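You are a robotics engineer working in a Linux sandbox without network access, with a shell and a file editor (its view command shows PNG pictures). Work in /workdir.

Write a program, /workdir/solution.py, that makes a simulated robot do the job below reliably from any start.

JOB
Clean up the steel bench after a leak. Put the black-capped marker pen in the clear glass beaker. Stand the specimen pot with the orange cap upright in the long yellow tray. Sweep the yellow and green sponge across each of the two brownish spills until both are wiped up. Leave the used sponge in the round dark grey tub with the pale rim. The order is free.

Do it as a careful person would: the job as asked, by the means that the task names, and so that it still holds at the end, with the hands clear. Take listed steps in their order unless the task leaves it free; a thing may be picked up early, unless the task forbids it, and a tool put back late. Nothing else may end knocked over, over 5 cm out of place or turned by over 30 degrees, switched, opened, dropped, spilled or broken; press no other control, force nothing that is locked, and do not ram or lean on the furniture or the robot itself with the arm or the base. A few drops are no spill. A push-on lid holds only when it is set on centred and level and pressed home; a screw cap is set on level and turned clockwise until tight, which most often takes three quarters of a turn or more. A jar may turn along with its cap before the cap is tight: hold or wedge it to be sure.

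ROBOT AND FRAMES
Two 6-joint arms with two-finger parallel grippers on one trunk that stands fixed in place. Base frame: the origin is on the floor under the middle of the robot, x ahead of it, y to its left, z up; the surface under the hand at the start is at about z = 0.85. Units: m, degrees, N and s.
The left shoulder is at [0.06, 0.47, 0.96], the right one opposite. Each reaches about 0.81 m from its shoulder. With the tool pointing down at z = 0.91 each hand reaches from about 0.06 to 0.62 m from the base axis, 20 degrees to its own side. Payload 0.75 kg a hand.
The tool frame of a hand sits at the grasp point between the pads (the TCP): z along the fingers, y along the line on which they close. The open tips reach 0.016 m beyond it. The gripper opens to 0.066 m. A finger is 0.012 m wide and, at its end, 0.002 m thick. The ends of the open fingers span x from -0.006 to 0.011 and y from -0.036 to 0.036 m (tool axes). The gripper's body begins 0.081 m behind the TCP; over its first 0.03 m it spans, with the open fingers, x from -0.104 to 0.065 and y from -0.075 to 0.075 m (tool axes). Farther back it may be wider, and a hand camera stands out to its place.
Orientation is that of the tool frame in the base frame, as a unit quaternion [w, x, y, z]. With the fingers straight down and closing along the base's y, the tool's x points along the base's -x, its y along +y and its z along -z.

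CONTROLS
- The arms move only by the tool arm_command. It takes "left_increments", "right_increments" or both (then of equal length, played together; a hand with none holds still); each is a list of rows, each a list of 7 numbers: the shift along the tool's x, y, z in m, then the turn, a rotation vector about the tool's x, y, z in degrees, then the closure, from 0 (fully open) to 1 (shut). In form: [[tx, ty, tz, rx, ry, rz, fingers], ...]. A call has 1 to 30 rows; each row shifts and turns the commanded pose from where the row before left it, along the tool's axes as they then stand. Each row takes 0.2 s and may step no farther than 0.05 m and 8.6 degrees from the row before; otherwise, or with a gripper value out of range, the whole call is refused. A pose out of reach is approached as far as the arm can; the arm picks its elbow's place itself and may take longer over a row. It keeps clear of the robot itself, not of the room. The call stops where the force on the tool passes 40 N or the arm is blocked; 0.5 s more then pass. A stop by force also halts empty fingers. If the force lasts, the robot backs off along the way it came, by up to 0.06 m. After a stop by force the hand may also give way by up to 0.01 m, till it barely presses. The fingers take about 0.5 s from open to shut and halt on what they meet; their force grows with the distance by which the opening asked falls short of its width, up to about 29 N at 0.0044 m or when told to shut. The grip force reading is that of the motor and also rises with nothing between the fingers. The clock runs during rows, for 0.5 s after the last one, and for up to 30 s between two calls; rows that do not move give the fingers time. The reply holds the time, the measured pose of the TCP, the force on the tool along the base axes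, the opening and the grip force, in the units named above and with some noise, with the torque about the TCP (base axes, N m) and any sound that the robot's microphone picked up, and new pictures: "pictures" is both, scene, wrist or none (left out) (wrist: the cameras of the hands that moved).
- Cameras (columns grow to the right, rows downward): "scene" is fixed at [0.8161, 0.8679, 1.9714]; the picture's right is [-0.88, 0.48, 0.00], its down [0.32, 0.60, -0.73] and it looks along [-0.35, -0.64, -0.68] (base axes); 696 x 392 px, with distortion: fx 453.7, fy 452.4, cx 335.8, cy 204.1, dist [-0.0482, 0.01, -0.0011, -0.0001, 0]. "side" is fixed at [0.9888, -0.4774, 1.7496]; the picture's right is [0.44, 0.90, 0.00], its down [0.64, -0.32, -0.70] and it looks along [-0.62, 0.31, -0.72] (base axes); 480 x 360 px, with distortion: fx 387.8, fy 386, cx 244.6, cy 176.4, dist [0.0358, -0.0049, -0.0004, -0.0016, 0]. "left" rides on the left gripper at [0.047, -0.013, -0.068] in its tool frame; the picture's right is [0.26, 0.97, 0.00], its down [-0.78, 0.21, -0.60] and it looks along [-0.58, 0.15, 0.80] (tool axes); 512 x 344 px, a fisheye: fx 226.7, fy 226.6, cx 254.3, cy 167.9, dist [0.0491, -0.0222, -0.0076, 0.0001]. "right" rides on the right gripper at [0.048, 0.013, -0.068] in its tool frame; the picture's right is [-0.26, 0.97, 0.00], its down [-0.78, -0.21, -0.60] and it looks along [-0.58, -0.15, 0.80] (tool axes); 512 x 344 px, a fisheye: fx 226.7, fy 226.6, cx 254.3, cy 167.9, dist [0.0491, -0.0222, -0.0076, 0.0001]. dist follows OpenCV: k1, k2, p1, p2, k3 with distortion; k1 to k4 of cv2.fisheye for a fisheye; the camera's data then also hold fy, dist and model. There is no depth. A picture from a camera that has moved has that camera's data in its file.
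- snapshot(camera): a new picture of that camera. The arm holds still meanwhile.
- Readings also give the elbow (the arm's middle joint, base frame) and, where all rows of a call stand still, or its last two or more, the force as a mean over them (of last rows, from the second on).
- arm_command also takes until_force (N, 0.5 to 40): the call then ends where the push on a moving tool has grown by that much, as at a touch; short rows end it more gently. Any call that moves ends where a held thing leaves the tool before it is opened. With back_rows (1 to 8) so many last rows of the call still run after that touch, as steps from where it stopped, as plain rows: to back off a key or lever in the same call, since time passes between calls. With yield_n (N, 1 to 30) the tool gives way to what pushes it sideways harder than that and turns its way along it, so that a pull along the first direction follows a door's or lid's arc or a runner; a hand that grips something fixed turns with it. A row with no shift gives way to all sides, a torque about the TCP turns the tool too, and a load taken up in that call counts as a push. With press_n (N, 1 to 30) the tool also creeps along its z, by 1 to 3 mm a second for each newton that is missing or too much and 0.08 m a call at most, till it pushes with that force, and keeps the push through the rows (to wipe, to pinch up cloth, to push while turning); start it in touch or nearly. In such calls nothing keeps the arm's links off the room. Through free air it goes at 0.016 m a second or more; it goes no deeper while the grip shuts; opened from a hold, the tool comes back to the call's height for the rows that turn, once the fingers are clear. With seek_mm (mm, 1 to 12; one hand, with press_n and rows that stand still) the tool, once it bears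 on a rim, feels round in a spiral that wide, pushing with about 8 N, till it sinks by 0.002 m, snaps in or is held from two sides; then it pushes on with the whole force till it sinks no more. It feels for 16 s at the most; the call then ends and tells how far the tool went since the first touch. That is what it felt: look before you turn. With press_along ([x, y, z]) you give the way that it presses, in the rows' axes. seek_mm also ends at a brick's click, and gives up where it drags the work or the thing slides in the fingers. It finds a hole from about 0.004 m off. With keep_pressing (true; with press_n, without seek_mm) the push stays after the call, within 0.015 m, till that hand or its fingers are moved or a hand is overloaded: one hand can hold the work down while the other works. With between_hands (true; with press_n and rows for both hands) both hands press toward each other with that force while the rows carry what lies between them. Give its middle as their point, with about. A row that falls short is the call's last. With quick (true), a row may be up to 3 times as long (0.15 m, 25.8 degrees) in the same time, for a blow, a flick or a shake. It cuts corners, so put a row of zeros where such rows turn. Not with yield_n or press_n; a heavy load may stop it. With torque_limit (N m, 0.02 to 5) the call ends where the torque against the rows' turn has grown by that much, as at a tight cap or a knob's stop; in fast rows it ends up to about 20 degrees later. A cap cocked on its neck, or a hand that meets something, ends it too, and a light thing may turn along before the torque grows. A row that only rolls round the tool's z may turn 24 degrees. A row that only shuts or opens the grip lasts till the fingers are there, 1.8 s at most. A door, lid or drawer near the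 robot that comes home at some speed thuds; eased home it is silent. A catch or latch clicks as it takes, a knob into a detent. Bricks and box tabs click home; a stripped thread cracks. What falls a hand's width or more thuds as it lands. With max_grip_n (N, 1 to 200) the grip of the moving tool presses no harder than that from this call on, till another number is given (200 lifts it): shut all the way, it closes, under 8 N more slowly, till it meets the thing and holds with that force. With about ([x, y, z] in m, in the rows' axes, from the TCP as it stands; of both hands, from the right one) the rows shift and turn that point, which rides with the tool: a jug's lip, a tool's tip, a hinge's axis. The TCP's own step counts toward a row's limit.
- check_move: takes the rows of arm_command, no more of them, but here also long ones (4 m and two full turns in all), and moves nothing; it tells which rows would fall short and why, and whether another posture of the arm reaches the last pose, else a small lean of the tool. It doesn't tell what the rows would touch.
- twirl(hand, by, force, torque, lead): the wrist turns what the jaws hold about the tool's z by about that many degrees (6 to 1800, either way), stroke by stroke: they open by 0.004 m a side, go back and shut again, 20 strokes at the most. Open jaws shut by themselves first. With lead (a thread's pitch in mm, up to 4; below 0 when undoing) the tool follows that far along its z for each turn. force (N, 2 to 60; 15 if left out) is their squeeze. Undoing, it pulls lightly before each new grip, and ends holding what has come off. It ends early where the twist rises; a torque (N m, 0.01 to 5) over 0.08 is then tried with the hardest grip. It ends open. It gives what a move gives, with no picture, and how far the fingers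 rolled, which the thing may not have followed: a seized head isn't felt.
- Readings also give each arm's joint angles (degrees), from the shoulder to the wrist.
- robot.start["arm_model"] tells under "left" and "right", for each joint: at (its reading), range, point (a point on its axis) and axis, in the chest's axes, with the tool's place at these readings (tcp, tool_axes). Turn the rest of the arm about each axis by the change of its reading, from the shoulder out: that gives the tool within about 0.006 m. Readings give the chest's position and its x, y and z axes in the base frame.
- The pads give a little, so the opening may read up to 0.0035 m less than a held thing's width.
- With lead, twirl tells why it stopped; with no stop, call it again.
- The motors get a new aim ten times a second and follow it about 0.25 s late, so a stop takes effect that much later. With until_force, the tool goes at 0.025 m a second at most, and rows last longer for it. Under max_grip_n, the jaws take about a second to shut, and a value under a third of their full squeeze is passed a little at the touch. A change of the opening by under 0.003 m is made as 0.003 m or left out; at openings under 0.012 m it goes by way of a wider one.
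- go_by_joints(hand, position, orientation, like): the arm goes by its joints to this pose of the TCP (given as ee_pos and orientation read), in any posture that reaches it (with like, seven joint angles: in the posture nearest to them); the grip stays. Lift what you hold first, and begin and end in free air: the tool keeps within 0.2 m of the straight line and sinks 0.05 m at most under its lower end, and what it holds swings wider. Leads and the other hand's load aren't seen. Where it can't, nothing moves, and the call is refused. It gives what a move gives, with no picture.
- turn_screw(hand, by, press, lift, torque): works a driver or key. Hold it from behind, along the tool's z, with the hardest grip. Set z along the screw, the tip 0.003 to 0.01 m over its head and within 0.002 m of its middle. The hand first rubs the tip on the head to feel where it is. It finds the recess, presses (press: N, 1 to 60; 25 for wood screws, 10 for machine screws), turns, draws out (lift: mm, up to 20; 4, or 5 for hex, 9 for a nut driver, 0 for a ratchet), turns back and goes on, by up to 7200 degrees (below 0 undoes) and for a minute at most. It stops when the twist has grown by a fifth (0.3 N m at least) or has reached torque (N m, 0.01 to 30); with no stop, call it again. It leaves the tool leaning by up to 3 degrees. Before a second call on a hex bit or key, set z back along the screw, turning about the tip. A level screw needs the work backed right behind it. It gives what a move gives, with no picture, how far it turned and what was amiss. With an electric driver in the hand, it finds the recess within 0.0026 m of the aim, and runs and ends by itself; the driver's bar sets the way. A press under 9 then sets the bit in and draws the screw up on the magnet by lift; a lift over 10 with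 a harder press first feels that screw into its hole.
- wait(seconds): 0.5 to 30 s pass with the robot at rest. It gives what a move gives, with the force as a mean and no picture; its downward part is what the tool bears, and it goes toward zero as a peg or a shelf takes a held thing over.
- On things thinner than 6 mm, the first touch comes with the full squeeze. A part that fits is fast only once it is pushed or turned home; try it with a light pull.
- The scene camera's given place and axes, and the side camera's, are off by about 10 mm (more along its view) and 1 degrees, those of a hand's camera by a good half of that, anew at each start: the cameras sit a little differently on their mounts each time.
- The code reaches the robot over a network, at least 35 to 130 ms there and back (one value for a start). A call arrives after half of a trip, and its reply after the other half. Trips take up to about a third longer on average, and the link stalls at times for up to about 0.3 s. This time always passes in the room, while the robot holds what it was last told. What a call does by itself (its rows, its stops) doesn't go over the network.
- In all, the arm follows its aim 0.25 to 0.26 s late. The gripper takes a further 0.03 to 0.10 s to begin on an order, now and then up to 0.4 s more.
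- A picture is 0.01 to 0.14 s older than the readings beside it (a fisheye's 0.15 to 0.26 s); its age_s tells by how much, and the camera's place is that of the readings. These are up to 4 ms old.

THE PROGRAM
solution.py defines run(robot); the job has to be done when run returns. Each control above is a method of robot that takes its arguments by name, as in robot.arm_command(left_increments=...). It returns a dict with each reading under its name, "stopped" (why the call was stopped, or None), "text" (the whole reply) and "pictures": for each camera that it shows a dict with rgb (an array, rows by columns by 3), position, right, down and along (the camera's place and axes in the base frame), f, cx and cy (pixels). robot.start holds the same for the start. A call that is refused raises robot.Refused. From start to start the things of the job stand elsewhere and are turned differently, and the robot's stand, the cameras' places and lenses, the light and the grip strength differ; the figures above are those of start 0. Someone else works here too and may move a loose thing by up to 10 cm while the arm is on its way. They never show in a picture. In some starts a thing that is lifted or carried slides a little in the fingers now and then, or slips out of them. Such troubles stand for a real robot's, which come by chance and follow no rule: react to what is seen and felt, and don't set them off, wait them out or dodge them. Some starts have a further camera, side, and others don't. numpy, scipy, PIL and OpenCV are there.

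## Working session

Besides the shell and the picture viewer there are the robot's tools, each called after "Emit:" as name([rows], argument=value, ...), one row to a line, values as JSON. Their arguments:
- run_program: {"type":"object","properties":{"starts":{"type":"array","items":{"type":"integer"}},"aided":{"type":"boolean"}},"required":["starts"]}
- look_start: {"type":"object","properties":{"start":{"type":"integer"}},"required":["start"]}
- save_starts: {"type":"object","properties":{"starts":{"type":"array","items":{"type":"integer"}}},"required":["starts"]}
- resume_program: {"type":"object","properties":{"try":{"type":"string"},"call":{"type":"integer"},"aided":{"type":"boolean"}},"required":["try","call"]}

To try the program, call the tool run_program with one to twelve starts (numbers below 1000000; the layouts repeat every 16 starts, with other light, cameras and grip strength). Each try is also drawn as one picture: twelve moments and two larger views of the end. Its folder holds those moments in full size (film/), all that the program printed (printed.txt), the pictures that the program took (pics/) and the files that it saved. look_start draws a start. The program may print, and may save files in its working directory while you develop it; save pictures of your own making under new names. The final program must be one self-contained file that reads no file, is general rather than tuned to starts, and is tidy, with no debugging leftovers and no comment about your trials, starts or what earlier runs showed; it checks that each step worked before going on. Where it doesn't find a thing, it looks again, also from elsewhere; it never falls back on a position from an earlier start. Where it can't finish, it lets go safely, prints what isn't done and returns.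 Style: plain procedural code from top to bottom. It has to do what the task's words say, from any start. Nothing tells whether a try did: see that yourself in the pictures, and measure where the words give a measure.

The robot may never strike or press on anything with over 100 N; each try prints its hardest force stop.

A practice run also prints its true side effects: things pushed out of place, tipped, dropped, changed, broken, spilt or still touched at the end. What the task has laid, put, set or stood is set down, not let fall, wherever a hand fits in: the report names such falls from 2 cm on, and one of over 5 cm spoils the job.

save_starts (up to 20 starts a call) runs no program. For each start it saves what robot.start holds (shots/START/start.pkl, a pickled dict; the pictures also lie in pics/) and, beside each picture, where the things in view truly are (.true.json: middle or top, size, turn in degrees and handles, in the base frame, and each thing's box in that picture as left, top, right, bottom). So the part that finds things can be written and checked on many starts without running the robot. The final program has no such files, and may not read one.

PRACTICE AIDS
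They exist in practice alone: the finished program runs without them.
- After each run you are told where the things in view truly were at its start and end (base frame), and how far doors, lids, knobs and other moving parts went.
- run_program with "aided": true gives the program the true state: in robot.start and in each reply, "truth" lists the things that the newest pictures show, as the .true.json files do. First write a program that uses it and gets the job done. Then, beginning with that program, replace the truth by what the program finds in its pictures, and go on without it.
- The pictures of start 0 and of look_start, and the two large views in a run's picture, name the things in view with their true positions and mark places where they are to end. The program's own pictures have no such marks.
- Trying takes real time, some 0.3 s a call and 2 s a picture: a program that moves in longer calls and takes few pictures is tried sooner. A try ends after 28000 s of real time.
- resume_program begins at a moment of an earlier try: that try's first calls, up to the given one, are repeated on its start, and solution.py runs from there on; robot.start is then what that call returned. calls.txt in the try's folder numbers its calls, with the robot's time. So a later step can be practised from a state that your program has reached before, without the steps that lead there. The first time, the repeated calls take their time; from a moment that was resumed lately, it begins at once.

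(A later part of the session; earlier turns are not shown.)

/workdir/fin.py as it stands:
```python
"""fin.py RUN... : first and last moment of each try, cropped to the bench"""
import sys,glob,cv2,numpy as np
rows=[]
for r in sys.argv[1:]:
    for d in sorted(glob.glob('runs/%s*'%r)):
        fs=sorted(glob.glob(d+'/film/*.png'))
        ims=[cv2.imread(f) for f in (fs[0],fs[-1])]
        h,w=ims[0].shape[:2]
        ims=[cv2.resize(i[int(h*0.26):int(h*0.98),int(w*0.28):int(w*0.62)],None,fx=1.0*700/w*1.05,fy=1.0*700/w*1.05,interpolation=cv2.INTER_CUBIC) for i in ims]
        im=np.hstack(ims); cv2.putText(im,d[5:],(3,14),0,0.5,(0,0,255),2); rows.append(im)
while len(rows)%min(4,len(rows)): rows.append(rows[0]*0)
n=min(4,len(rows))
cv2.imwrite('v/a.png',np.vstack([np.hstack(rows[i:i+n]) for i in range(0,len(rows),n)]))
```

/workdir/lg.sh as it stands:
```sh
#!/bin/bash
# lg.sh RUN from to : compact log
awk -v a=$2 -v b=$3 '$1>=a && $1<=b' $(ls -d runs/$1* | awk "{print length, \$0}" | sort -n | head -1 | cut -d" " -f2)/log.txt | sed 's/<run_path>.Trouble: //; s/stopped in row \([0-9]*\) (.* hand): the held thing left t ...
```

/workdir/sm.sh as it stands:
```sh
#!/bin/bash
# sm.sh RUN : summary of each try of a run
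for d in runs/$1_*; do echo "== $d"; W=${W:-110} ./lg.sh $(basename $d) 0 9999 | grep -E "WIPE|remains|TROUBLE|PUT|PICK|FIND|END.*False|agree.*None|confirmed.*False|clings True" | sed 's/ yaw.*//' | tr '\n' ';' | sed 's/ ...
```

Emit:
run_program(starts=[54,57,58,59,60,61])

```text
start 54: the program ran to its end; ended at 483 s after 368 calls; force stops 0; side effects: none; picture: runs/035_start54/film.png
truly, at the start (base frame, m): marker pen middle [0.419, 0.162, 0.859], turned -92.0 degrees; lab beaker middle [0.373, 0.305, 0.897], turned 41.0 degrees; specimen pot middle [0.255, -0.08, 0.884], turned 90.0 degrees; drip tray top [0.299, 0.473, 0.854], turned 144.0 degrees; sponge middle [0.292, 0.135, 0.866]; waste tub middle [0.324, -0.398, 0.92], turned -98.0 degrees; wire loop middle [0.531, -0.422, 0.96], turned 90.0 degrees; wire loop middle [0.531, -0.378, 0.96], turned 90.0 degrees; pot cap middle [0.255, -0.08, 0.915], turned 90.0 degrees; tube cap middle [0.517, 0.202, 0.948], turned -99.0 degrees; incubator switch middle [0.6, -0.65, 1.111], turned to 0.0 degrees (shut 0.0, open 90.0); tube cap middle [0.517, 0.238, 0.948], turned -110.0 degrees; loop stand middle [0.525, -0.4, 0.872], turned -90.0 degrees; tube cap middle [0.553, 0.166, 0.948], turned -66.0 degrees; sample tube middle [0.517, 0.202, 0.903], turned -99.0 degrees; tube cap middle [0.553, 0.238, 0.948], turned -77.0 degrees
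truly, at the end (base frame, m): marker pen middle [0.384, 0.313, 0.92], turned 43.0 degrees; lab beaker middle [0.374, 0.304, 0.897], turned 41.0 degrees; specimen pot middle [0.293, 0.473, 0.888], turned -60.0 degrees; drip tray top [0.299, 0.473, 0.854], turned 144.0 degrees; sponge middle [0.328, -0.398, 0.87]; waste tub middle [0.324, -0.398, 0.92], turned -98.0 degrees; pot cap middle [0.293, 0.473, 0.919], turned -60.0 degrees; yellow drip tray middle [0.3, 0.472, 0.871], turned 144.0 degrees; wire loop middle [0.531, -0.422, 0.96], turned 90.0 degrees; wire loop middle [0.531, -0.378, 0.96], turned 90.0 degrees; incubator switch middle [0.6, -0.65, 1.111], turned to 0.0 degrees (shut 0.0, open 90.0); loop stand middle [0.525, -0.4, 0.872], turned -90.0 degrees; white tube rack middle [0.535, 0.41, 0.875], turned -90.0 degrees; tube cap middle [0.517, 0.238, 0.948], turned -110.0 degrees; tube cap middle [0.553, 0.274, 0.948], turned -88.0 degrees; pot cap middle [0.52, 0.68, 0.915], turned -85.0 degrees
truly, parts that move: incubator switch turns from 0 (shut) to 90 (open) degrees: 0 at the start, 0 to 0 on the way, 0 at the end; turntable disc turns from 0 (shut) to 360 (open) degrees: 0 at the start, 0 to 0 on the way, 0 at the end; incubator door turns from 0 (shut) to 110 (open) degrees: 0 at the start, 0 to 0 on the way, 0 at the end; steriliser switch turns from 0 (shut) to 90 (open) degrees: 0 at the start, 0 to 0 on the way, 0 at the end

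start 57: the program ran to its end; ended at 523 s after 424 calls; force stops 0; side effects: none; picture: runs/035_start57/film.png
truly, at the start (base frame, m): marker pen middle [0.402, 0.242, 0.859], turned 96.0 degrees; lab beaker middle [0.414, 0.422, 0.897], turned 140.0 degrees; specimen pot middle [0.255, -0.03, 0.884], turned 90.0 degrees; drip tray top [0.256, 0.481, 0.854], turned -99.0 degrees; sponge middle [0.307, 0.22, 0.866]; waste tub middle [0.328, -0.425, 0.92], turned 117.0 degrees; tube cap middle [0.517, 0.288, 0.948], turned -110.0 degrees; tube cap middle [0.517, 0.252, 0.948], turned -99.0 degrees; wire loop middle [0.531, -0.372, 0.96], turned 90.0 degrees; incubator switch middle [0.6, -0.6, 1.111], turned to 0.0 degrees (shut 0.0, open 90.0); tube cap middle [0.553, 0.288, 0.948], turned -77.0 degrees; tube cap middle [0.553, 0.324, 0.948], turned -88.0 degrees; wire loop middle [0.531, -0.328, 0.96], turned 90.0 degrees; tube cap middle [0.553, 0.216, 0.948], turned -66.0 degrees; sample tube middle [0.517, 0.288, 0.903], turned -110.0 degrees; sample tube middle [0.517, 0.252, 0.903], turned -99.0 degrees
truly, at the end (base frame, m): marker pen middle [0.412, 0.409, 0.92], turned 101.0 degrees; lab beaker middle [0.414, 0.422, 0.897], turned 140.0 degrees; specimen pot middle [0.252, 0.474, 0.888], turned 55.0 degrees; drip tray top [0.256, 0.481, 0.854], turned -99.0 degrees; sponge middle [0.317, -0.431, 0.87]; waste tub middle [0.328, -0.425, 0.92], turned 117.0 degrees; pot cap middle [0.252, 0.474, 0.919], turned 55.0 degrees; yellow drip tray middle [0.256, 0.482, 0.871], turned -99.0 degrees; wire loop middle [0.531, -0.372, 0.96], turned 90.0 degrees; incubator switch middle [0.6, -0.6, 1.111], turned to 0.0 degrees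 (shut 0.0, open 90.0); wire loop middle [0.531, -0.328, 0.96], turned 90.0 degrees; tube cap middle [0.517, 0.288, 0.948], turned -110.0 degrees; tube cap middle [0.553, 0.324, 0.948], turned -88.0 degrees; white tube rack middle [0.535, 0.46, 0.875], turned -90.0 degrees; tube cap middle [0.517, 0.252, 0.948], turned -99.0 degrees; tube cap middle [0.553, 0.288, 0.948], turned -77.0 degrees
truly, parts that move: incubator switch turns from 0 (shut) to 90 (open) degrees: 0 at the start, 0 to 0 on the way, 0 at the end; turntable disc turns from 0 (shut) to 360 (open) degrees: 0 at the start, 0 to 0 on the way, 0 at the end; incubator door turns from 0 (shut) to 110 (open) degrees: 0 at the start, 0 to 0 on the way, 0 at the end; steriliser switch turns from 0 (shut) to 90 (open) degrees: 0 at the start, 0 to 0 on the way, 0 at the end

start 58: the program ran to its end; ended at 471 s after 368 calls; force stops 0; side effects: none; picture: runs/035_start58/film.png
truly, at the start (base frame, m): marker pen middle [0.458, 0.051, 0.859], turned -179.0 degrees; lab beaker middle [0.286, 0.232, 0.897], turned -60.0 degrees; specimen pot middle [0.255, -0.13, 0.884], turned 90.0 degrees; drip tray top [0.31, 0.363, 0.854], turned 16.0 degrees; sponge middle [0.31, 0.125, 0.866]; waste tub middle [0.333, -0.574, 0.92], turned 56.0 degrees; pot cap middle [0.255, -0.13, 0.915], turned 90.0 degrees; yellow drip tray middle [0.308, 0.363, 0.871], turned 16.0 degrees; pot cap middle [0.52, 0.63, 0.915], turned -85.0 degrees; white tube rack middle [0.535, 0.36, 0.875], turned -90.0 degrees; specimen pot middle [0.52, 0.63, 0.884], turned -85.0 degrees; tube cap middle [0.553, 0.224, 0.948], turned -88.0 degrees; tube cap middle [0.517, 0.188, 0.948], turned -110.0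 degrees; petri dish lid middle [0.54, -0.15, 0.861], turned -90.0 degrees; blood agar dish middle [0.54, -0.15, 0.857], turned -90.0 degrees; petri dish lid middle [0.535, -0.035, 0.861], turned -65.0 degrees
truly, at the end (base frame, m): marker pen middle [0.302, 0.234, 0.92], turned 14.0 degrees; lab beaker middle [0.288, 0.232, 0.897], turned -60.0 degrees; specimen pot middle [0.315, 0.367, 0.888], turned 55.0 degrees; drip tray top [0.31, 0.363, 0.854], turned 16.0 degrees; sponge middle [0.335, -0.576, 0.87]; waste tub middle [0.333, -0.574, 0.92], turned 56.0 degrees; pot cap middle [0.315, 0.367, 0.919], turned 55.0 degrees; wire loop middle [0.532, -0.472, 0.96], turned 90.0 degrees; wire loop middle [0.532, -0.428, 0.96], turned 90.0 degrees; yellow drip tray middle [0.308, 0.363, 0.871], turned 16.0 degrees; loop stand middle [0.525, -0.45, 0.872], turned -90.0 degrees; pot cap middle [0.52, 0.63, 0.915], turned -85.0 degrees; white tube rack middle [0.535, 0.36, 0.875], turned -90.0 degrees; incubator switch middle [0.6, -0.7, 1.111], turned to 0.0 degrees (shut 0.0, open 90.0); specimen pot middle [0.52, 0.63, 0.884], turned -85.0 degrees; turntable disc middle [0.54, -0.29, 0.877], turned to 0.0 degrees (shut 0.0, open 360.0)
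truly, parts that move: turntable disc turns from 0 (shut) to 360 (open) degrees: 0 at the start, 0 to 0 on the way, 0 at the end; incubator switch turns from 0 (shut) to 90 (open) degrees: 0 at the start, 0 to 0 on the way, 0 at the end; block heater switch turns from 0 (shut) to 90 (open) degrees: 0 at the start, 0 to 0 on the way, 0 at the end; steriliser switch turns from 0 (shut) to 90 (open) degrees: 0 at the start, 0 to 0 on the way, 0 at the end; incubator door turns from 0 (shut) to 110 (open) degrees: 0 at the start, 0 to 0 on the way, 0 at the end

start 59: the program ran to its end; ended at 412 s after 330 calls; force stops 0; side effects: none; picture: runs/035_start59/film.png
truly, at the start (base frame, m): marker pen middle [0.38, 0.13, 0.859], turned -88.0 degrees; lab beaker middle [0.384, 0.421, 0.897], turned -174.0 degrees; specimen pot middle [0.255, -0.08, 0.884], turned 90.0 degrees; drip tray top [0.286, 0.41, 0.854], turned 88.0 degrees; sponge middle [0.242, 0.053, 0.866]; waste tub middle [0.336, -0.535, 0.92], turned 47.0 degrees; wire loop middle [0.531, -0.422, 0.96], turned 90.0 degrees; wire loop middle [0.531, -0.378, 0.96], turned 90.0 degrees; pot cap middle [0.255, -0.08, 0.915], turned 90.0 degrees; tube cap middle [0.517, 0.202, 0.948], turned -99.0 degrees; incubator switch middle [0.6, -0.65, 1.111], turned to 0.0 degrees (shut 0.0, open 90.0); tube cap middle [0.517, 0.238, 0.948], turned -110.0 degrees; tube cap middle [0.553, 0.166, 0.948], turned -66.0 degrees; loop stand middle [0.525, -0.4, 0.872], turned -90.0 degrees; sample tube middle [0.517, 0.202, 0.903], turned -99.0 degrees; tube cap middle [0.553, 0.238, 0.948], turned -77.0 degrees
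truly, at the end (base frame, m): marker pen middle [0.385, 0.406, 0.921], turned 96.0 degrees; lab beaker middle [0.384, 0.421, 0.897], turned -174.0 degrees; specimen pot middle [0.288, 0.396, 0.888], turned -145.0 degrees; drip tray top [0.286, 0.41, 0.854], turned 88.0 degrees; sponge middle [0.336, -0.529, 0.87]; waste tub middle [0.337, -0.534, 0.92], turned 47.0 degrees; pot cap middle [0.288, 0.396, 0.919], turned -145.0 degrees; yellow drip tray middle [0.286, 0.408, 0.871], turned 88.0 degrees; wire loop middle [0.531, -0.422, 0.96], turned 90.0 degrees; wire loop middle [0.531, -0.378, 0.96], turned 90.0 degrees; incubator switch middle [0.6, -0.65, 1.111], turned to 0.0 degrees (shut 0.0, open 90.0); white tube rack middle [0.535, 0.41, 0.875], turned -90.0 degrees; loop stand middle [0.525, -0.4, 0.872], turned -90.0 degrees; tube cap middle [0.553, 0.274, 0.948], turned -88.0 degrees; tube cap middle [0.517, 0.238, 0.948], turned -110.0 degrees; pot cap middle [0.52, 0.68, 0.915], turned -85.0 degrees
truly, parts that move: incubator switch turns from 0 (shut) to 90 (open) degrees: 0 at the start, 0 to 0 on the way, 0 at the end; turntable disc turns from 0 (shut) to 360 (open) degrees: 0 at the start, 0 to 0 on the way, 0 at the end; steriliser switch turns from 0 (shut) to 90 (open) degrees: 0 at the start, 0 to 0 on the way, 0 at the end; incubator door turns from 0 (shut) to 110 (open) degrees: 0 at the start, 0 to 0 on the way, 0 at the end

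start 60: the program ran to its end; ended at 445 s after 361 calls; force stops 0; side effects: none; picture: runs/035_start60/film.png
truly, at the start (base frame, m): marker pen middle [0.394, 0.204, 0.859], turned 90.0 degrees; lab beaker middle [0.475, 0.27, 0.897], turned 55.0 degrees; specimen pot middle [0.305, -0.03, 0.884], turned 90.0 degrees; drip tray top [0.353, 0.534, 0.854], turned -74.0 degrees; sponge middle [0.314, 0.276, 0.866]; waste tub middle [0.383, -0.422, 0.92], turned 24.0 degrees; wire loop middle [0.581, -0.372, 0.96], turned 90.0 degrees; pot cap middle [0.305, -0.03, 0.915], turned 90.0 degrees; incubator switch middle [0.65, -0.6, 1.111], turned to 0.0 degrees (shut 0.0, open 90.0); wire loop middle [0.581, -0.328, 0.96], turned 90.0 degrees; tube cap middle [0.567, 0.252, 0.948], turned -99.0 degrees; tube cap middle [0.567, 0.288, 0.948], turned -110.0 degrees; tube cap middle [0.603, 0.216, 0.948], turned -66.0 degrees; incubator door middle [0.592, -0.696, 0.981], turned to 0.0 degrees (shut 0.0, open 110.0); tube cap middle [0.603, 0.288, 0.948], turned -77.0 degrees; loop stand middle [0.575, -0.35, 0.872], turned -90.0 degrees
truly, at the end (base frame, m): marker pen middle [0.469, 0.255, 0.921], turned 86.0 degrees; lab beaker middle [0.475, 0.27, 0.897], turned 55.0 degrees; specimen pot middle [0.358, 0.527, 0.888], turned -34.0 degrees; drip tray top [0.353, 0.534, 0.854], turned -74.0 degrees; sponge middle [0.379, -0.42, 0.87]; waste tub middle [0.383, -0.422, 0.92], turned 24.0 degrees; pot cap middle [0.358, 0.527, 0.919], turned -34.0 degrees; yellow drip tray middle [0.353, 0.535, 0.871], turned -74.0 degrees; wire loop middle [0.581, -0.372, 0.96], turned 90.0 degrees; wire loop middle [0.581, -0.328, 0.96], turned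 90.0 degrees; incubator switch middle [0.65, -0.6, 1.111], turned to 0.0 degrees (shut 0.0, open 90.0); tube cap middle [0.567, 0.288, 0.948], turned -110.0 degrees; tube cap middle [0.603, 0.324, 0.948], turned -88.0 degrees; white tube rack middle [0.585, 0.46, 0.875], turned -90.0 degrees; tube cap middle [0.567, 0.252, 0.948], turned -99.0 degrees; incubator door middle [0.592, -0.696, 0.981], turned to 0.0 degrees (shut 0.0, open 110.0)
truly, parts that move: incubator switch turns from 0 (shut) to 90 (open) degrees: 0 at the start, 0 to 0 on the way, 0 at the end; incubator door turns from 0 (shut) to 110 (open) degrees: 0 at the start, 0 to 0 on the way, 0 at the end; turntable disc turns from 0 (shut) to 360 (open) degrees: 0 at the start, 0 to 0 on the way, 0 at the end; steriliser switch turns from 0 (shut) to 90 (open) degrees: 0 at the start, 0 to 0 on the way, 0 at the end

start 61: the program ran to its end; ended at 405 s after 325 calls; force stops 0; side effects: none; picture: runs/035_start61/film.png
truly, at the start (base frame, m): marker pen middle [0.523, 0.294, 0.859], turned 35.0 degrees; lab beaker middle [0.51, 0.425, 0.897], turned -166.0 degrees; specimen pot middle [0.355, 0.02, 0.884], turned 90.0 degrees; drip tray top [0.405, 0.492, 0.854], turned -94.0 degrees; sponge middle [0.363, 0.286, 0.866]; waste tub middle [0.408, -0.331, 0.92], turned 75.0 degrees; pot cap middle [0.355, 0.02, 0.915], turned 90.0 degrees; tube cap middle [0.617, 0.302, 0.948], turned -99.0 degrees; tube cap middle [0.617, 0.338, 0.948], turned -110.0 degrees; incubator switch middle [0.7, -0.55, 1.111], turned to 0.0 degrees (shut 0.0, open 90.0); yellow drip tray middle [0.405, 0.493, 0.871], turned -94.0 degrees; wire loop middle [0.631, -0.322, 0.96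], turned 90.0 degrees; incubator door middle [0.642, -0.646, 0.981], turned to 0.0 degrees (shut 0.0, open 110.0); tube cap middle [0.653, 0.266, 0.948], turned -66.0 degrees; wire loop middle [0.631, -0.278, 0.96], turned 90.0 degrees; tube cap middle [0.653, 0.338, 0.948], turned -77.0 degrees
truly, at the end (base frame, m): marker pen middle [0.508, 0.431, 0.921], turned -93.0 degrees; lab beaker middle [0.51, 0.425, 0.897], turned -166.0 degrees; specimen pot middle [0.408, 0.483, 0.888], turned 127.0 degrees; drip tray top [0.405, 0.492, 0.854], turned -94.0 degrees; sponge middle [0.399, -0.323, 0.87]; waste tub middle [0.408, -0.331, 0.92], turned 76.0 degrees; pot cap middle [0.408, 0.483, 0.919], turned 127.0 degrees; yellow drip tray middle [0.405, 0.493, 0.871], turned -94.0 degrees; tube cap middle [0.617, 0.338, 0.948], turned -110.0 degrees; tube cap middle [0.617, 0.302, 0.948], turned -99.0 degrees; incubator switch middle [0.7, -0.55, 1.111], turned to 0.0 degrees (shut 0.0, open 90.0); tube cap middle [0.653, 0.374, 0.948], turned -88.0 degrees; wire loop middle [0.631, -0.322, 0.96], turned 90.0 degrees; sample tube middle [0.617, 0.338, 0.903], turned -110.0 degrees; incubator door middle [0.642, -0.646, 0.981], turned to 0.0 degrees (shut 0.0, open 110.0); tube cap middle [0.653, 0.338, 0.948], turned -77.0 degrees
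truly, parts that move: incubator switch turns from 0 (shut) to 90 (open) degrees: 0 at the start, 0 to 0 on the way, 0 at the end; incubator door turns from 0 (shut) to 110 (open) degrees: 0 at the start, 0 to 0 on the way, 0 at the end; turntable disc turns from 0 (shut) to 360 (open) degrees: 0 at the start, 0 to 0 on the way, 0 at the end; steriliser switch turns from 0 (shut) to 90 (open) degrees: 0 at the start, 0 to 0 on the way, 0 at the end
```

```bash
cd /workdir && ./sm.sh 035; python3 fin.py 035
```

```text
== runs/035_start54
 36.2 PICK left pot [0.248,-0.085,0.914];130.0 PICK left pen [0.411,0.152,0.859];208.1 PICK left sponge [0.282,0.125,0.882];242.6 PUT left 1 [0.268,-0.06,0.882];259.4 PICK right sponge [0.268,-0.062,0.882];292.7 WIPE right [0.340,-0.022] 4400 (p42);346.6 remains 0 (p44);346.6 WIPE right [0.375,-0.183] 5804;446.1 remains 0 (p49);
 483.4 END park_hands True cpu 0 real 1809
== runs/035_start57
 33.5 PICK left pot [0.249,-0.030,0.914];120.7 PICK left pen [0.378,0.237,0.859];194.8 PICK left sponge [0.315,0.211,0.882];226.6 WIPE left [0.336,0.052] 4384 (p33);287.1 remains 0 (p38);287.1 PUT left 40 [0.261,-0,0.882];304.1 clings True;308.6 PICK right sponge [0.261,-0.002,0.882];345.5 WIPE right [0.374,-0.130] 5020 (p48) [1 stops];479.2 remains 0 (p51);
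 523.2 END park_hands True cpu 0 real 2070
== runs/035_start58
 34.0 PICK left pot [0.264,-0.127,0.914];112.1 PICK left sponge [0.316,0.128,0.882];144.0 PUT left 1 [0.284,0.03,0.882];162.0 PICK right sponge [0.284,0.028,0.882];200.3 WIPE right [0.357,-0.046] 4516 (p33);256.6 remains 0 (p35);256.6 WIPE right [0.385,-0.217] 5264;353.9 remains 0 (p38);382.1 PICK left pen [0.468,0.060,0.859];
 471.4 END park_hands True cpu 0 real 1836
== runs/035_start59
 34.7 PICK left pot [0.246,-0.073,0.914];119.7 PICK left pen [0.376,0.127,0.859];191.5 PICK left sponge [0.229,0.056,0.882];223.6 WIPE left [0.340,0.008] 4712 (p31);280.0 remains 0 (p36);280.0 PUT left 40 [0.249,-0,0.882];296.2 PICK right sponge [0.248,-0.002,0.882];329.8 WIPE right [0.371,-0.150] 5284 (p45);377.6 remains 0 (p48);
 411.9 END park_hands True cpu 0 real 1622
== runs/035_start60
 33.5 PICK left pot [0.293,-0.033,0.914];122.8 PICK left sponge [0.298,0.261,0.882];152.4 WIPE left [0.389,0.026] 4484 (p26);214.6 remains 0 (p31);214.6 PUT left 40 [0.313,-0,0.882];229.3 PICK right sponge [0.312,-0.001,0.882];259.6 WIPE right [0.414,-0.145] 5852 (p39);330.8 remains 0 (p41);359.7 PICK left pen [0.371,0.206,0.859];
 445.3 END park_hands True cpu 0 real 1759
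== runs/035_start61
 33.1 PICK left pot [0.351,0.019,0.914];111.7 PICK left pen [0.521,0.296,0.859];180.2 PICK left sponge [0.363,0.285,0.882];210.0 WIPE left [0.447,0.100] 5112 (p31);256.3 remains 0 (p33);256.3 PUT left 40 [0.371,0.03,0.882];275.3 PICK right sponge [0.371,-0.003,0.882];305.5 WIPE right [0.470,-0.066] 5060 (p41);353.5 remains 0 (p44);
 404.6 END park_hands True cpu 0 real 1494
```

View /workdir/v/a.png

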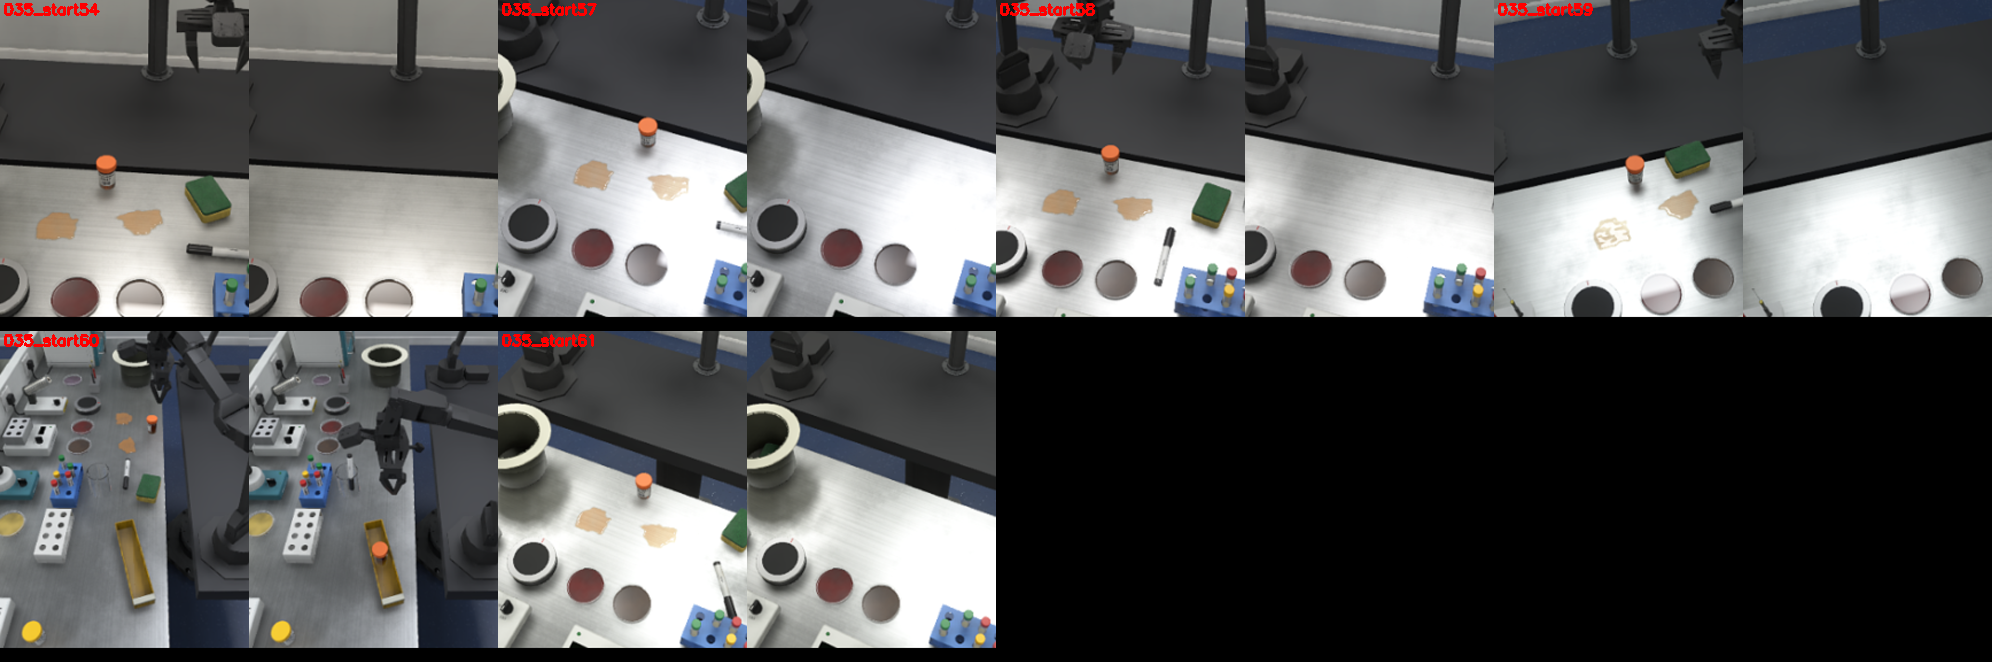

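```bash
cd /workdir && cat lg.sh; L=1 W=220 ./lg.sh 035_start57 340 480 | head -70
```

```text
#!/bin/bash
# lg.sh RUN from to : compact log
awk -v a=$2 -v b=$3 '$1>=a && $1<=b' $(ls -d runs/$1* | awk "{print length, \$0}" | sort -n | head -1 | cut -d" " -f2)/log.txt | sed 's/<run_path>.Trouble: //; s/stopped in row \([0-9]*\) (.* hand): the held thing left the tool; the commanded pose is now the measured one/left-tool r\1/; s/ sup 0.00 view 0.00//; s/\([0-9]\.[0-9][0-9][0-9]\)[0-9]*/\1/g; s/, /,/g; s/\.0\([],]\)/\1/g' | tr -s ' ' | awk '/ pic /{p=" (p"$3")";next} /left-tool/{n++;next} / load /&&!ENVIRON["L"]{next} {print $0 p (n?" ["n" stops]":""); p="";n=0}' | cut -c1-${W:-140}
 342.0 fingers right (0.038,200) 0.038 7.1 [1 stops]
 345.5 load [-0.002,-0,-0.003] [-0.938,-0,0.344] w 0.039 6.4 (p48) [1 stops]
 345.5 WIPE right [0.374,-0.130] 5020
 345.5 go right [0.383,-0.162,0.907] hl [44,20]
 357.2 lower True at [0.384,-0.161,0.868] goal [0.383,-0.162,0.852] F [1.1,-0.3,16.7]
 357.2 lags [-1.5,-3.6,-3.9,-4.4,-1.2,-1.7,-1,0.5,2.4,4.1]
 367.4 go right [0.395,-0.117,0.907] hl [46,20] [1 stops]
 377.6 lower True at [0.397,-0.115,0.869] goal [0.395,-0.117,0.852] F [1.7,0,12.5]
 377.6 lags [-1.6,0.7,-1.9,-2.2,0.7,-0.4,-0.1,1.6,3.2,5.3]
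 386.6 go right [0.394,-0.152,0.907] hl [3,20] [1 stops]
 397.4 lower True at [0.394,-0.150,0.872] goal [0.394,-0.152,0.852] F [-1.9,0,13.7]
 397.4 lags [-2.8,-1.5,-2.4,-3.1,-0.2,0.9,3,4.5]
 402.7 go right [0.394,-0.129,0.907] hl [5,20]
 414.5 lower True at [0.396,-0.127,0.872] goal [0.394,-0.129,0.852] F [-9.8,-11.5,7.1] [1 stops]
 414.5 lags [0.2,-0.4,-0.3,-1.3,-0.9,-0.4,1,2.4,2.8,5.4]
 419.9 go right [0.402,-0.181,0.907] hl [80,20]
 433.3 lower True at [0.402,-0.179,0.868] goal [0.402,-0.181,0.852] F [1.8,1.6,13.4]
 433.3 lags [-2.7,-2.7,-2.5,-2.1,-0.7,-1.9,0.6,2,3,4.6]
 439.4 go right [0.402,-0.157,0.907] hl [82,20]
 454.3 lower True at [0.405,-0.156,0.870] goal [0.402,-0.157,0.852] F [2.2,1.4,8.2] [2 stops]
 454.3 lags [0.3,0.8,-1.2,0.5,1.7,-0.5,0.2,1.8,1.2,3.1,3.2,6]
 459.6 go right [0.447,-0.198,1] hl [47,0]
 461.7 chose None cost 9.2
 462.8 go right [0.278,-0.160,1] hl [-73,0] (p49)
 467.6 chose None cost 9.5
 468.7 go right [0.358,-0.051,0.996] hl [166,-12] (p50)
 478.1 chose None cost 11.0
 479.2 remains 0 (p51)
 479.2 END wipe_spills True cpu 7 real 1942
 479.2 STEP leave_sponge_in_tub
 479.2 go right [0.328,-0.431,1.08] hl [15,0]
```

```bash
cd /workdir && cat src/10_head* src/20_geometry* src/30_motion*
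```

```text
"""Clean up the bench: pen into the beaker, pot into the tray, wipe the spills, sponge into the tub."""
from itertools import product

import cv2
import numpy as np
from scipy.optimize import least_squares
from scipy.spatial.transform import Rotation

BENCH = 0.85
UP = np.array([0.0, 0.0, 1.0])
HANDS = ('left', 'right')

# The arms. Joints: waist, shoulder, elbow, forearm roll, wrist pitch, wrist roll.
SHOULDER = {'left': np.array([0.06, 0.47, 0.96]), 'right': np.array([0.06, -0.47, 0.96])}
UPPER_ARM, FOREARM, WRIST_TO_TCP, ELBOW_OFFSET = 0.3059, 0.300, 0.1997, 11.31
JOINT_LOW = np.array([-110.0, -70.0, 40.0, -170.0, 14.0, -168.0])
JOINT_HIGH = np.array([110.0, 66.0, 150.0, 170.0, 126.0, 168.0])
OPEN = 0.066
TIP = 0.016
PADS = np.array([0.002, 0.0, 0.009])

rig = {}     # the robot, its last reply and what is known about each arm
world = {}   # the things, as last seen


class Trouble(Exception):
    """A step didn't go as it should."""
# ---------------------------------------------------------------- geometry

def turn(axis, degrees):
    """Rotation matrix about the x, y or z axis (0, 1 or 2)."""
    c, s = np.cos(np.radians(degrees)), np.sin(np.radians(degrees))
    i, j = (axis + 1) % 3, (axis + 2) % 3
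    m = np.eye(3)
    m[i, i], m[i, j], m[j, i], m[j, j] = c, -s, s, c
    return m


def wrap(degrees, period=360):
    return (degrees + period / 2) % period - period / 2


def bearing(vector):
    return np.degrees(np.arctan2(vector[1], vector[0]))


def along(degrees):
    """Level unit vector with this bearing."""
    return turn(2, degrees)[:, 0]


def tool_axes(heading, lean):
    """Fingers closing level, across the heading, and leaning that way from straight down."""
    return turn(2, heading) @ turn(1, 180 - lean)


def heading_and_lean(axes):
    heading = bearing(axes[:, 1]) - 90
    return wrap(heading), np.degrees(np.arctan2(axes[:, 2] @ along(heading), -axes[2, 2]))


def arm_pose(hand, q):
    """Place and axes of the TCP at these joint angles, then the elbow's and the wrist's places."""
    axes = turn(2, q[0]) @ turn(1, q[1])
    elbow = SHOULDER[hand] + UPPER_ARM * (axes @ turn(1, ELBOW_OFFSET))[:, 2]
    axes = axes @ turn(1, q[2])
    wrist = elbow + FOREARM * axes[:, 2]
    axes = axes @ turn(2, q[3]) @ turn(1, q[4]) @ turn(2, q[5])
    return wrist + WRIST_TO_TCP * axes[:, 2], axes, elbow, wrist


def arm_joints(hand, place, axes):
    """Joint angles for a pose of the TCP; a straight arm where it is too far."""
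    d = place - WRIST_TO_TCP * axes[:, 2] - SHOULDER[hand]
    cosine = np.clip((d @ d - UPPER_ARM ** 2 - FOREARM ** 2) / (2 * UPPER_ARM * FOREARM), -1, 1)
    bend = np.arccos(cosine)
    rise = np.arctan2(np.hypot(d[0], d[1]), d[2]) - np.arctan2(FOREARM * np.sin(bend), UPPER_ARM + FOREARM * cosine)
    q = [bearing(d), np.degrees(rise) - ELBOW_OFFSET, np.degrees(bend) + ELBOW_OFFSET]
    w = (turn(2, q[0]) @ turn(1, q[1] + q[2])).T @ axes
    pitch = np.degrees(np.arccos(np.clip(w[2, 2], -1, 1)))
    return np.array(q + [bearing(w[:, 2]), pitch, bearing([-w[2, 0], w[2, 1]])])


def joint_room(q):
    """Degrees left to the nearest end of the range that is used."""
    return min((q - JOINT_LOW).min(), (JOINT_HIGH - q).min())


def straight(start, end):
    """Poses on the straight way from one pose to another, without the first."""
    twist = Rotation.from_matrix(start[1].T @ end[1]).as_rotvec()
    count = int(max(np.linalg.norm(end[0] - start[0]) / 0.02, np.degrees(np.linalg.norm(twist)) / 5)) + 1
    return [(start[0] + t * (end[0] - start[0]), start[1] @ Rotation.from_rotvec(t * twist).as_matrix())
            for t in np.linspace(0, 1, count + 1)[1:]]


def to_polar(hand, pose):
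    """A pose as reach, bearing, height, heading from that bearing, and lean."""
    d = pose[0] - SHOULDER[hand]
    heading, lean = heading_and_lean(pose[1])
    return np.array([np.hypot(d[0], d[1]), bearing(d), pose[0][2], wrap(heading - bearing(d)), lean])


def from_polar(hand, polar):
    place = SHOULDER[hand] + polar[0] * along(polar[1])
    place[2] = polar[2]
    return place, tool_axes(polar[1] + polar[3], polar[4])


def swing(hand, corners):
    """Poses on the way round the shoulder through these polar corners, without the first."""
    poses = []
    for a, b in zip(corners, corners[1:]):
        d = b - a
        count = int(max(np.hypot(d[0], d[2]) / 0.025, abs(d[1]) * max(a[0], b[0]) / 1.5,
                        np.hypot(d[1] + d[3], d[4]) / 6)) + 1
        poses += [from_polar(hand, a + t * d) for t in np.linspace(0, 1, count + 1)[1:]]
    return poses
# ---------------------------------------------------------------- moving the arms

def tcp(hand):
    w, x, y, z = rig['reply'][hand + '_orientation']
    return np.array(rig['reply'][hand + '_ee_pos']), Rotation.from_quat([x, y, z, w]).as_matrix()


def opening(hand):
    return rig['reply'][hand + '_gripper_width']


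def lag_range(hand, q):
    """How far each joint's command leads it (degrees) when it turns backward and forward against its friction."""
    place, _, _, wrist = arm_pose(hand, q)
    reach = np.linalg.norm(((place + wrist) / 2 - SHOULDER[hand])[:2])
    return np.array([-0.15, -4.5 * reach, -0.8, -0.2, -0.7, -0.1]), np.array([0.15, 0.3, 0.1, 0.2, -0.3, 0.1])


def follow(hand, poses, pressing=False):
    """Run through the poses with the joints' friction allowed for. Returns why the arm stopped early, or None.

    What the arm falls short by is made up in the next move, unless it is pressing on something.
    """
    arm = rig[hand]
    while poses:
        q, lag, rows = arm_joints(hand, *tcp(hand)), arm['lag'], []
        sent = arm_pose(hand, q + lag)[:2]
        while poses and len(rows) <= 22:
            goal, poses = arm_joints(hand, *poses[0]), poses[1:]
            q, lag = goal, np.clip(lag + 10 * (goal - q), *lag_range(hand, goal))
            place, axes = arm_pose(hand, q + lag)[:2]
            shift = place - sent[0]
            twist = Rotation.from_matrix(sent[1].T @ axes).as_rotvec()
            parts = int(max(np.linalg.norm(shift) / 0.045, np.degrees(np.linalg.norm(twist)) / 8)) + 1
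            for k in range(parts):
                now = sent[1] @ Rotation.from_rotvec(twist * k / parts).as_matrix()
                rows.append([*(now.T @ shift / parts).tolist(), *np.degrees(twist / parts).tolist(), arm['closure']])
            sent = place, axes
        stopped = command(hand, rows)
        if stopped:
            return stopped
        reached = arm_joints(hand, *tcp(hand))
        arm['lag'] = q + lag - reached if pressing else np.clip(q + lag - reached, *lag_range(hand, reached))
    return None


def command(hand, rows, **options):
    try:
        rig['reply'] = rig['robot'].arm_command(**{hand + '_increments': rows}, pictures='none', **options)
    except rig['robot'].Refused as refusal:
        return 'refused: %s' % refusal
    if rig['reply']['stopped']:
        rig[hand]['lag'] = np.clip(0.0, *lag_range(hand, arm_joints(hand, *tcp(hand))))
    return rig['reply']['stopped']


def grips(hand):
    """Whether the fingers still feel what the hand took."""
    low, high = GRIP[rig[hand]['held']['form']]['reads']
    return low < opening(hand) < high and rig['reply'][hand + '_grasp_force'] > 2.5


def move(hand, poses, pressing=False):
    """Follow the poses to their end. A stop for a load that turns out to be still in the fingers is passed over."""
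    for _ in range(8):
        stopped = follow(hand, poses, pressing)
        if rig[hand]['held'] and not grips(hand):
            raise Trouble('the %s slipped out of the fingers' % rig[hand]['held']['name'])
        if not stopped:
            return
        if 'left the tool' not in stopped:
            break
        place, axes = tcp(hand)
        poses = poses[np.argmin([np.linalg.norm(p - place) + 0.1 * np.linalg.norm(a - axes) for p, a in poses]):]
    raise Trouble(stopped)


def move_through(hand, corners):
    poses = [tcp(hand)]
    for corner in corners:
        poses += straight(poses[-1], corner)
    move(hand, poses[1:])


def reach(hand, pose, within=0.002):
    """Go straight to a pose and correct until the reading is that near to it."""
    for _ in range(4):
        move_through(hand, [pose])
        if np.linalg.norm(tcp(hand)[0] - pose[0]) < within:
            return


def shifted(pose, up=0.0, back=0.0):
    return pose[0] + up * UP - back * pose[1][:, 2], pose[1]


def lower(hand, pose):
    """Sink toward a pose in short steps. Tells whether something bore the hand on the way."""
    start, held = tcp(hand)[0], rig[hand]['held']
    trail = 0.0048 if held and held['name'] != 'sponge' else 0.0035
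    for goal in np.linspace(start, pose[0], int(np.linalg.norm(pose[0] - start) / 0.003) + 2)[1:]:
        move(hand, [(goal, pose[1])], pressing=True)
        if tcp(hand)[0][2] - goal[2] > trail:
            return True
    return False


def set_fingers(hand, width, force=200):
    """Open or shut the fingers to a width, pressing no harder than the force."""
    closure = rig[hand]['closure'] = float(1 - width / OPEN)
    for _ in range(3):
        if not command(hand, [[0.0] * 6 + [closure]] * 3, max_grip_n=force):
            return
```

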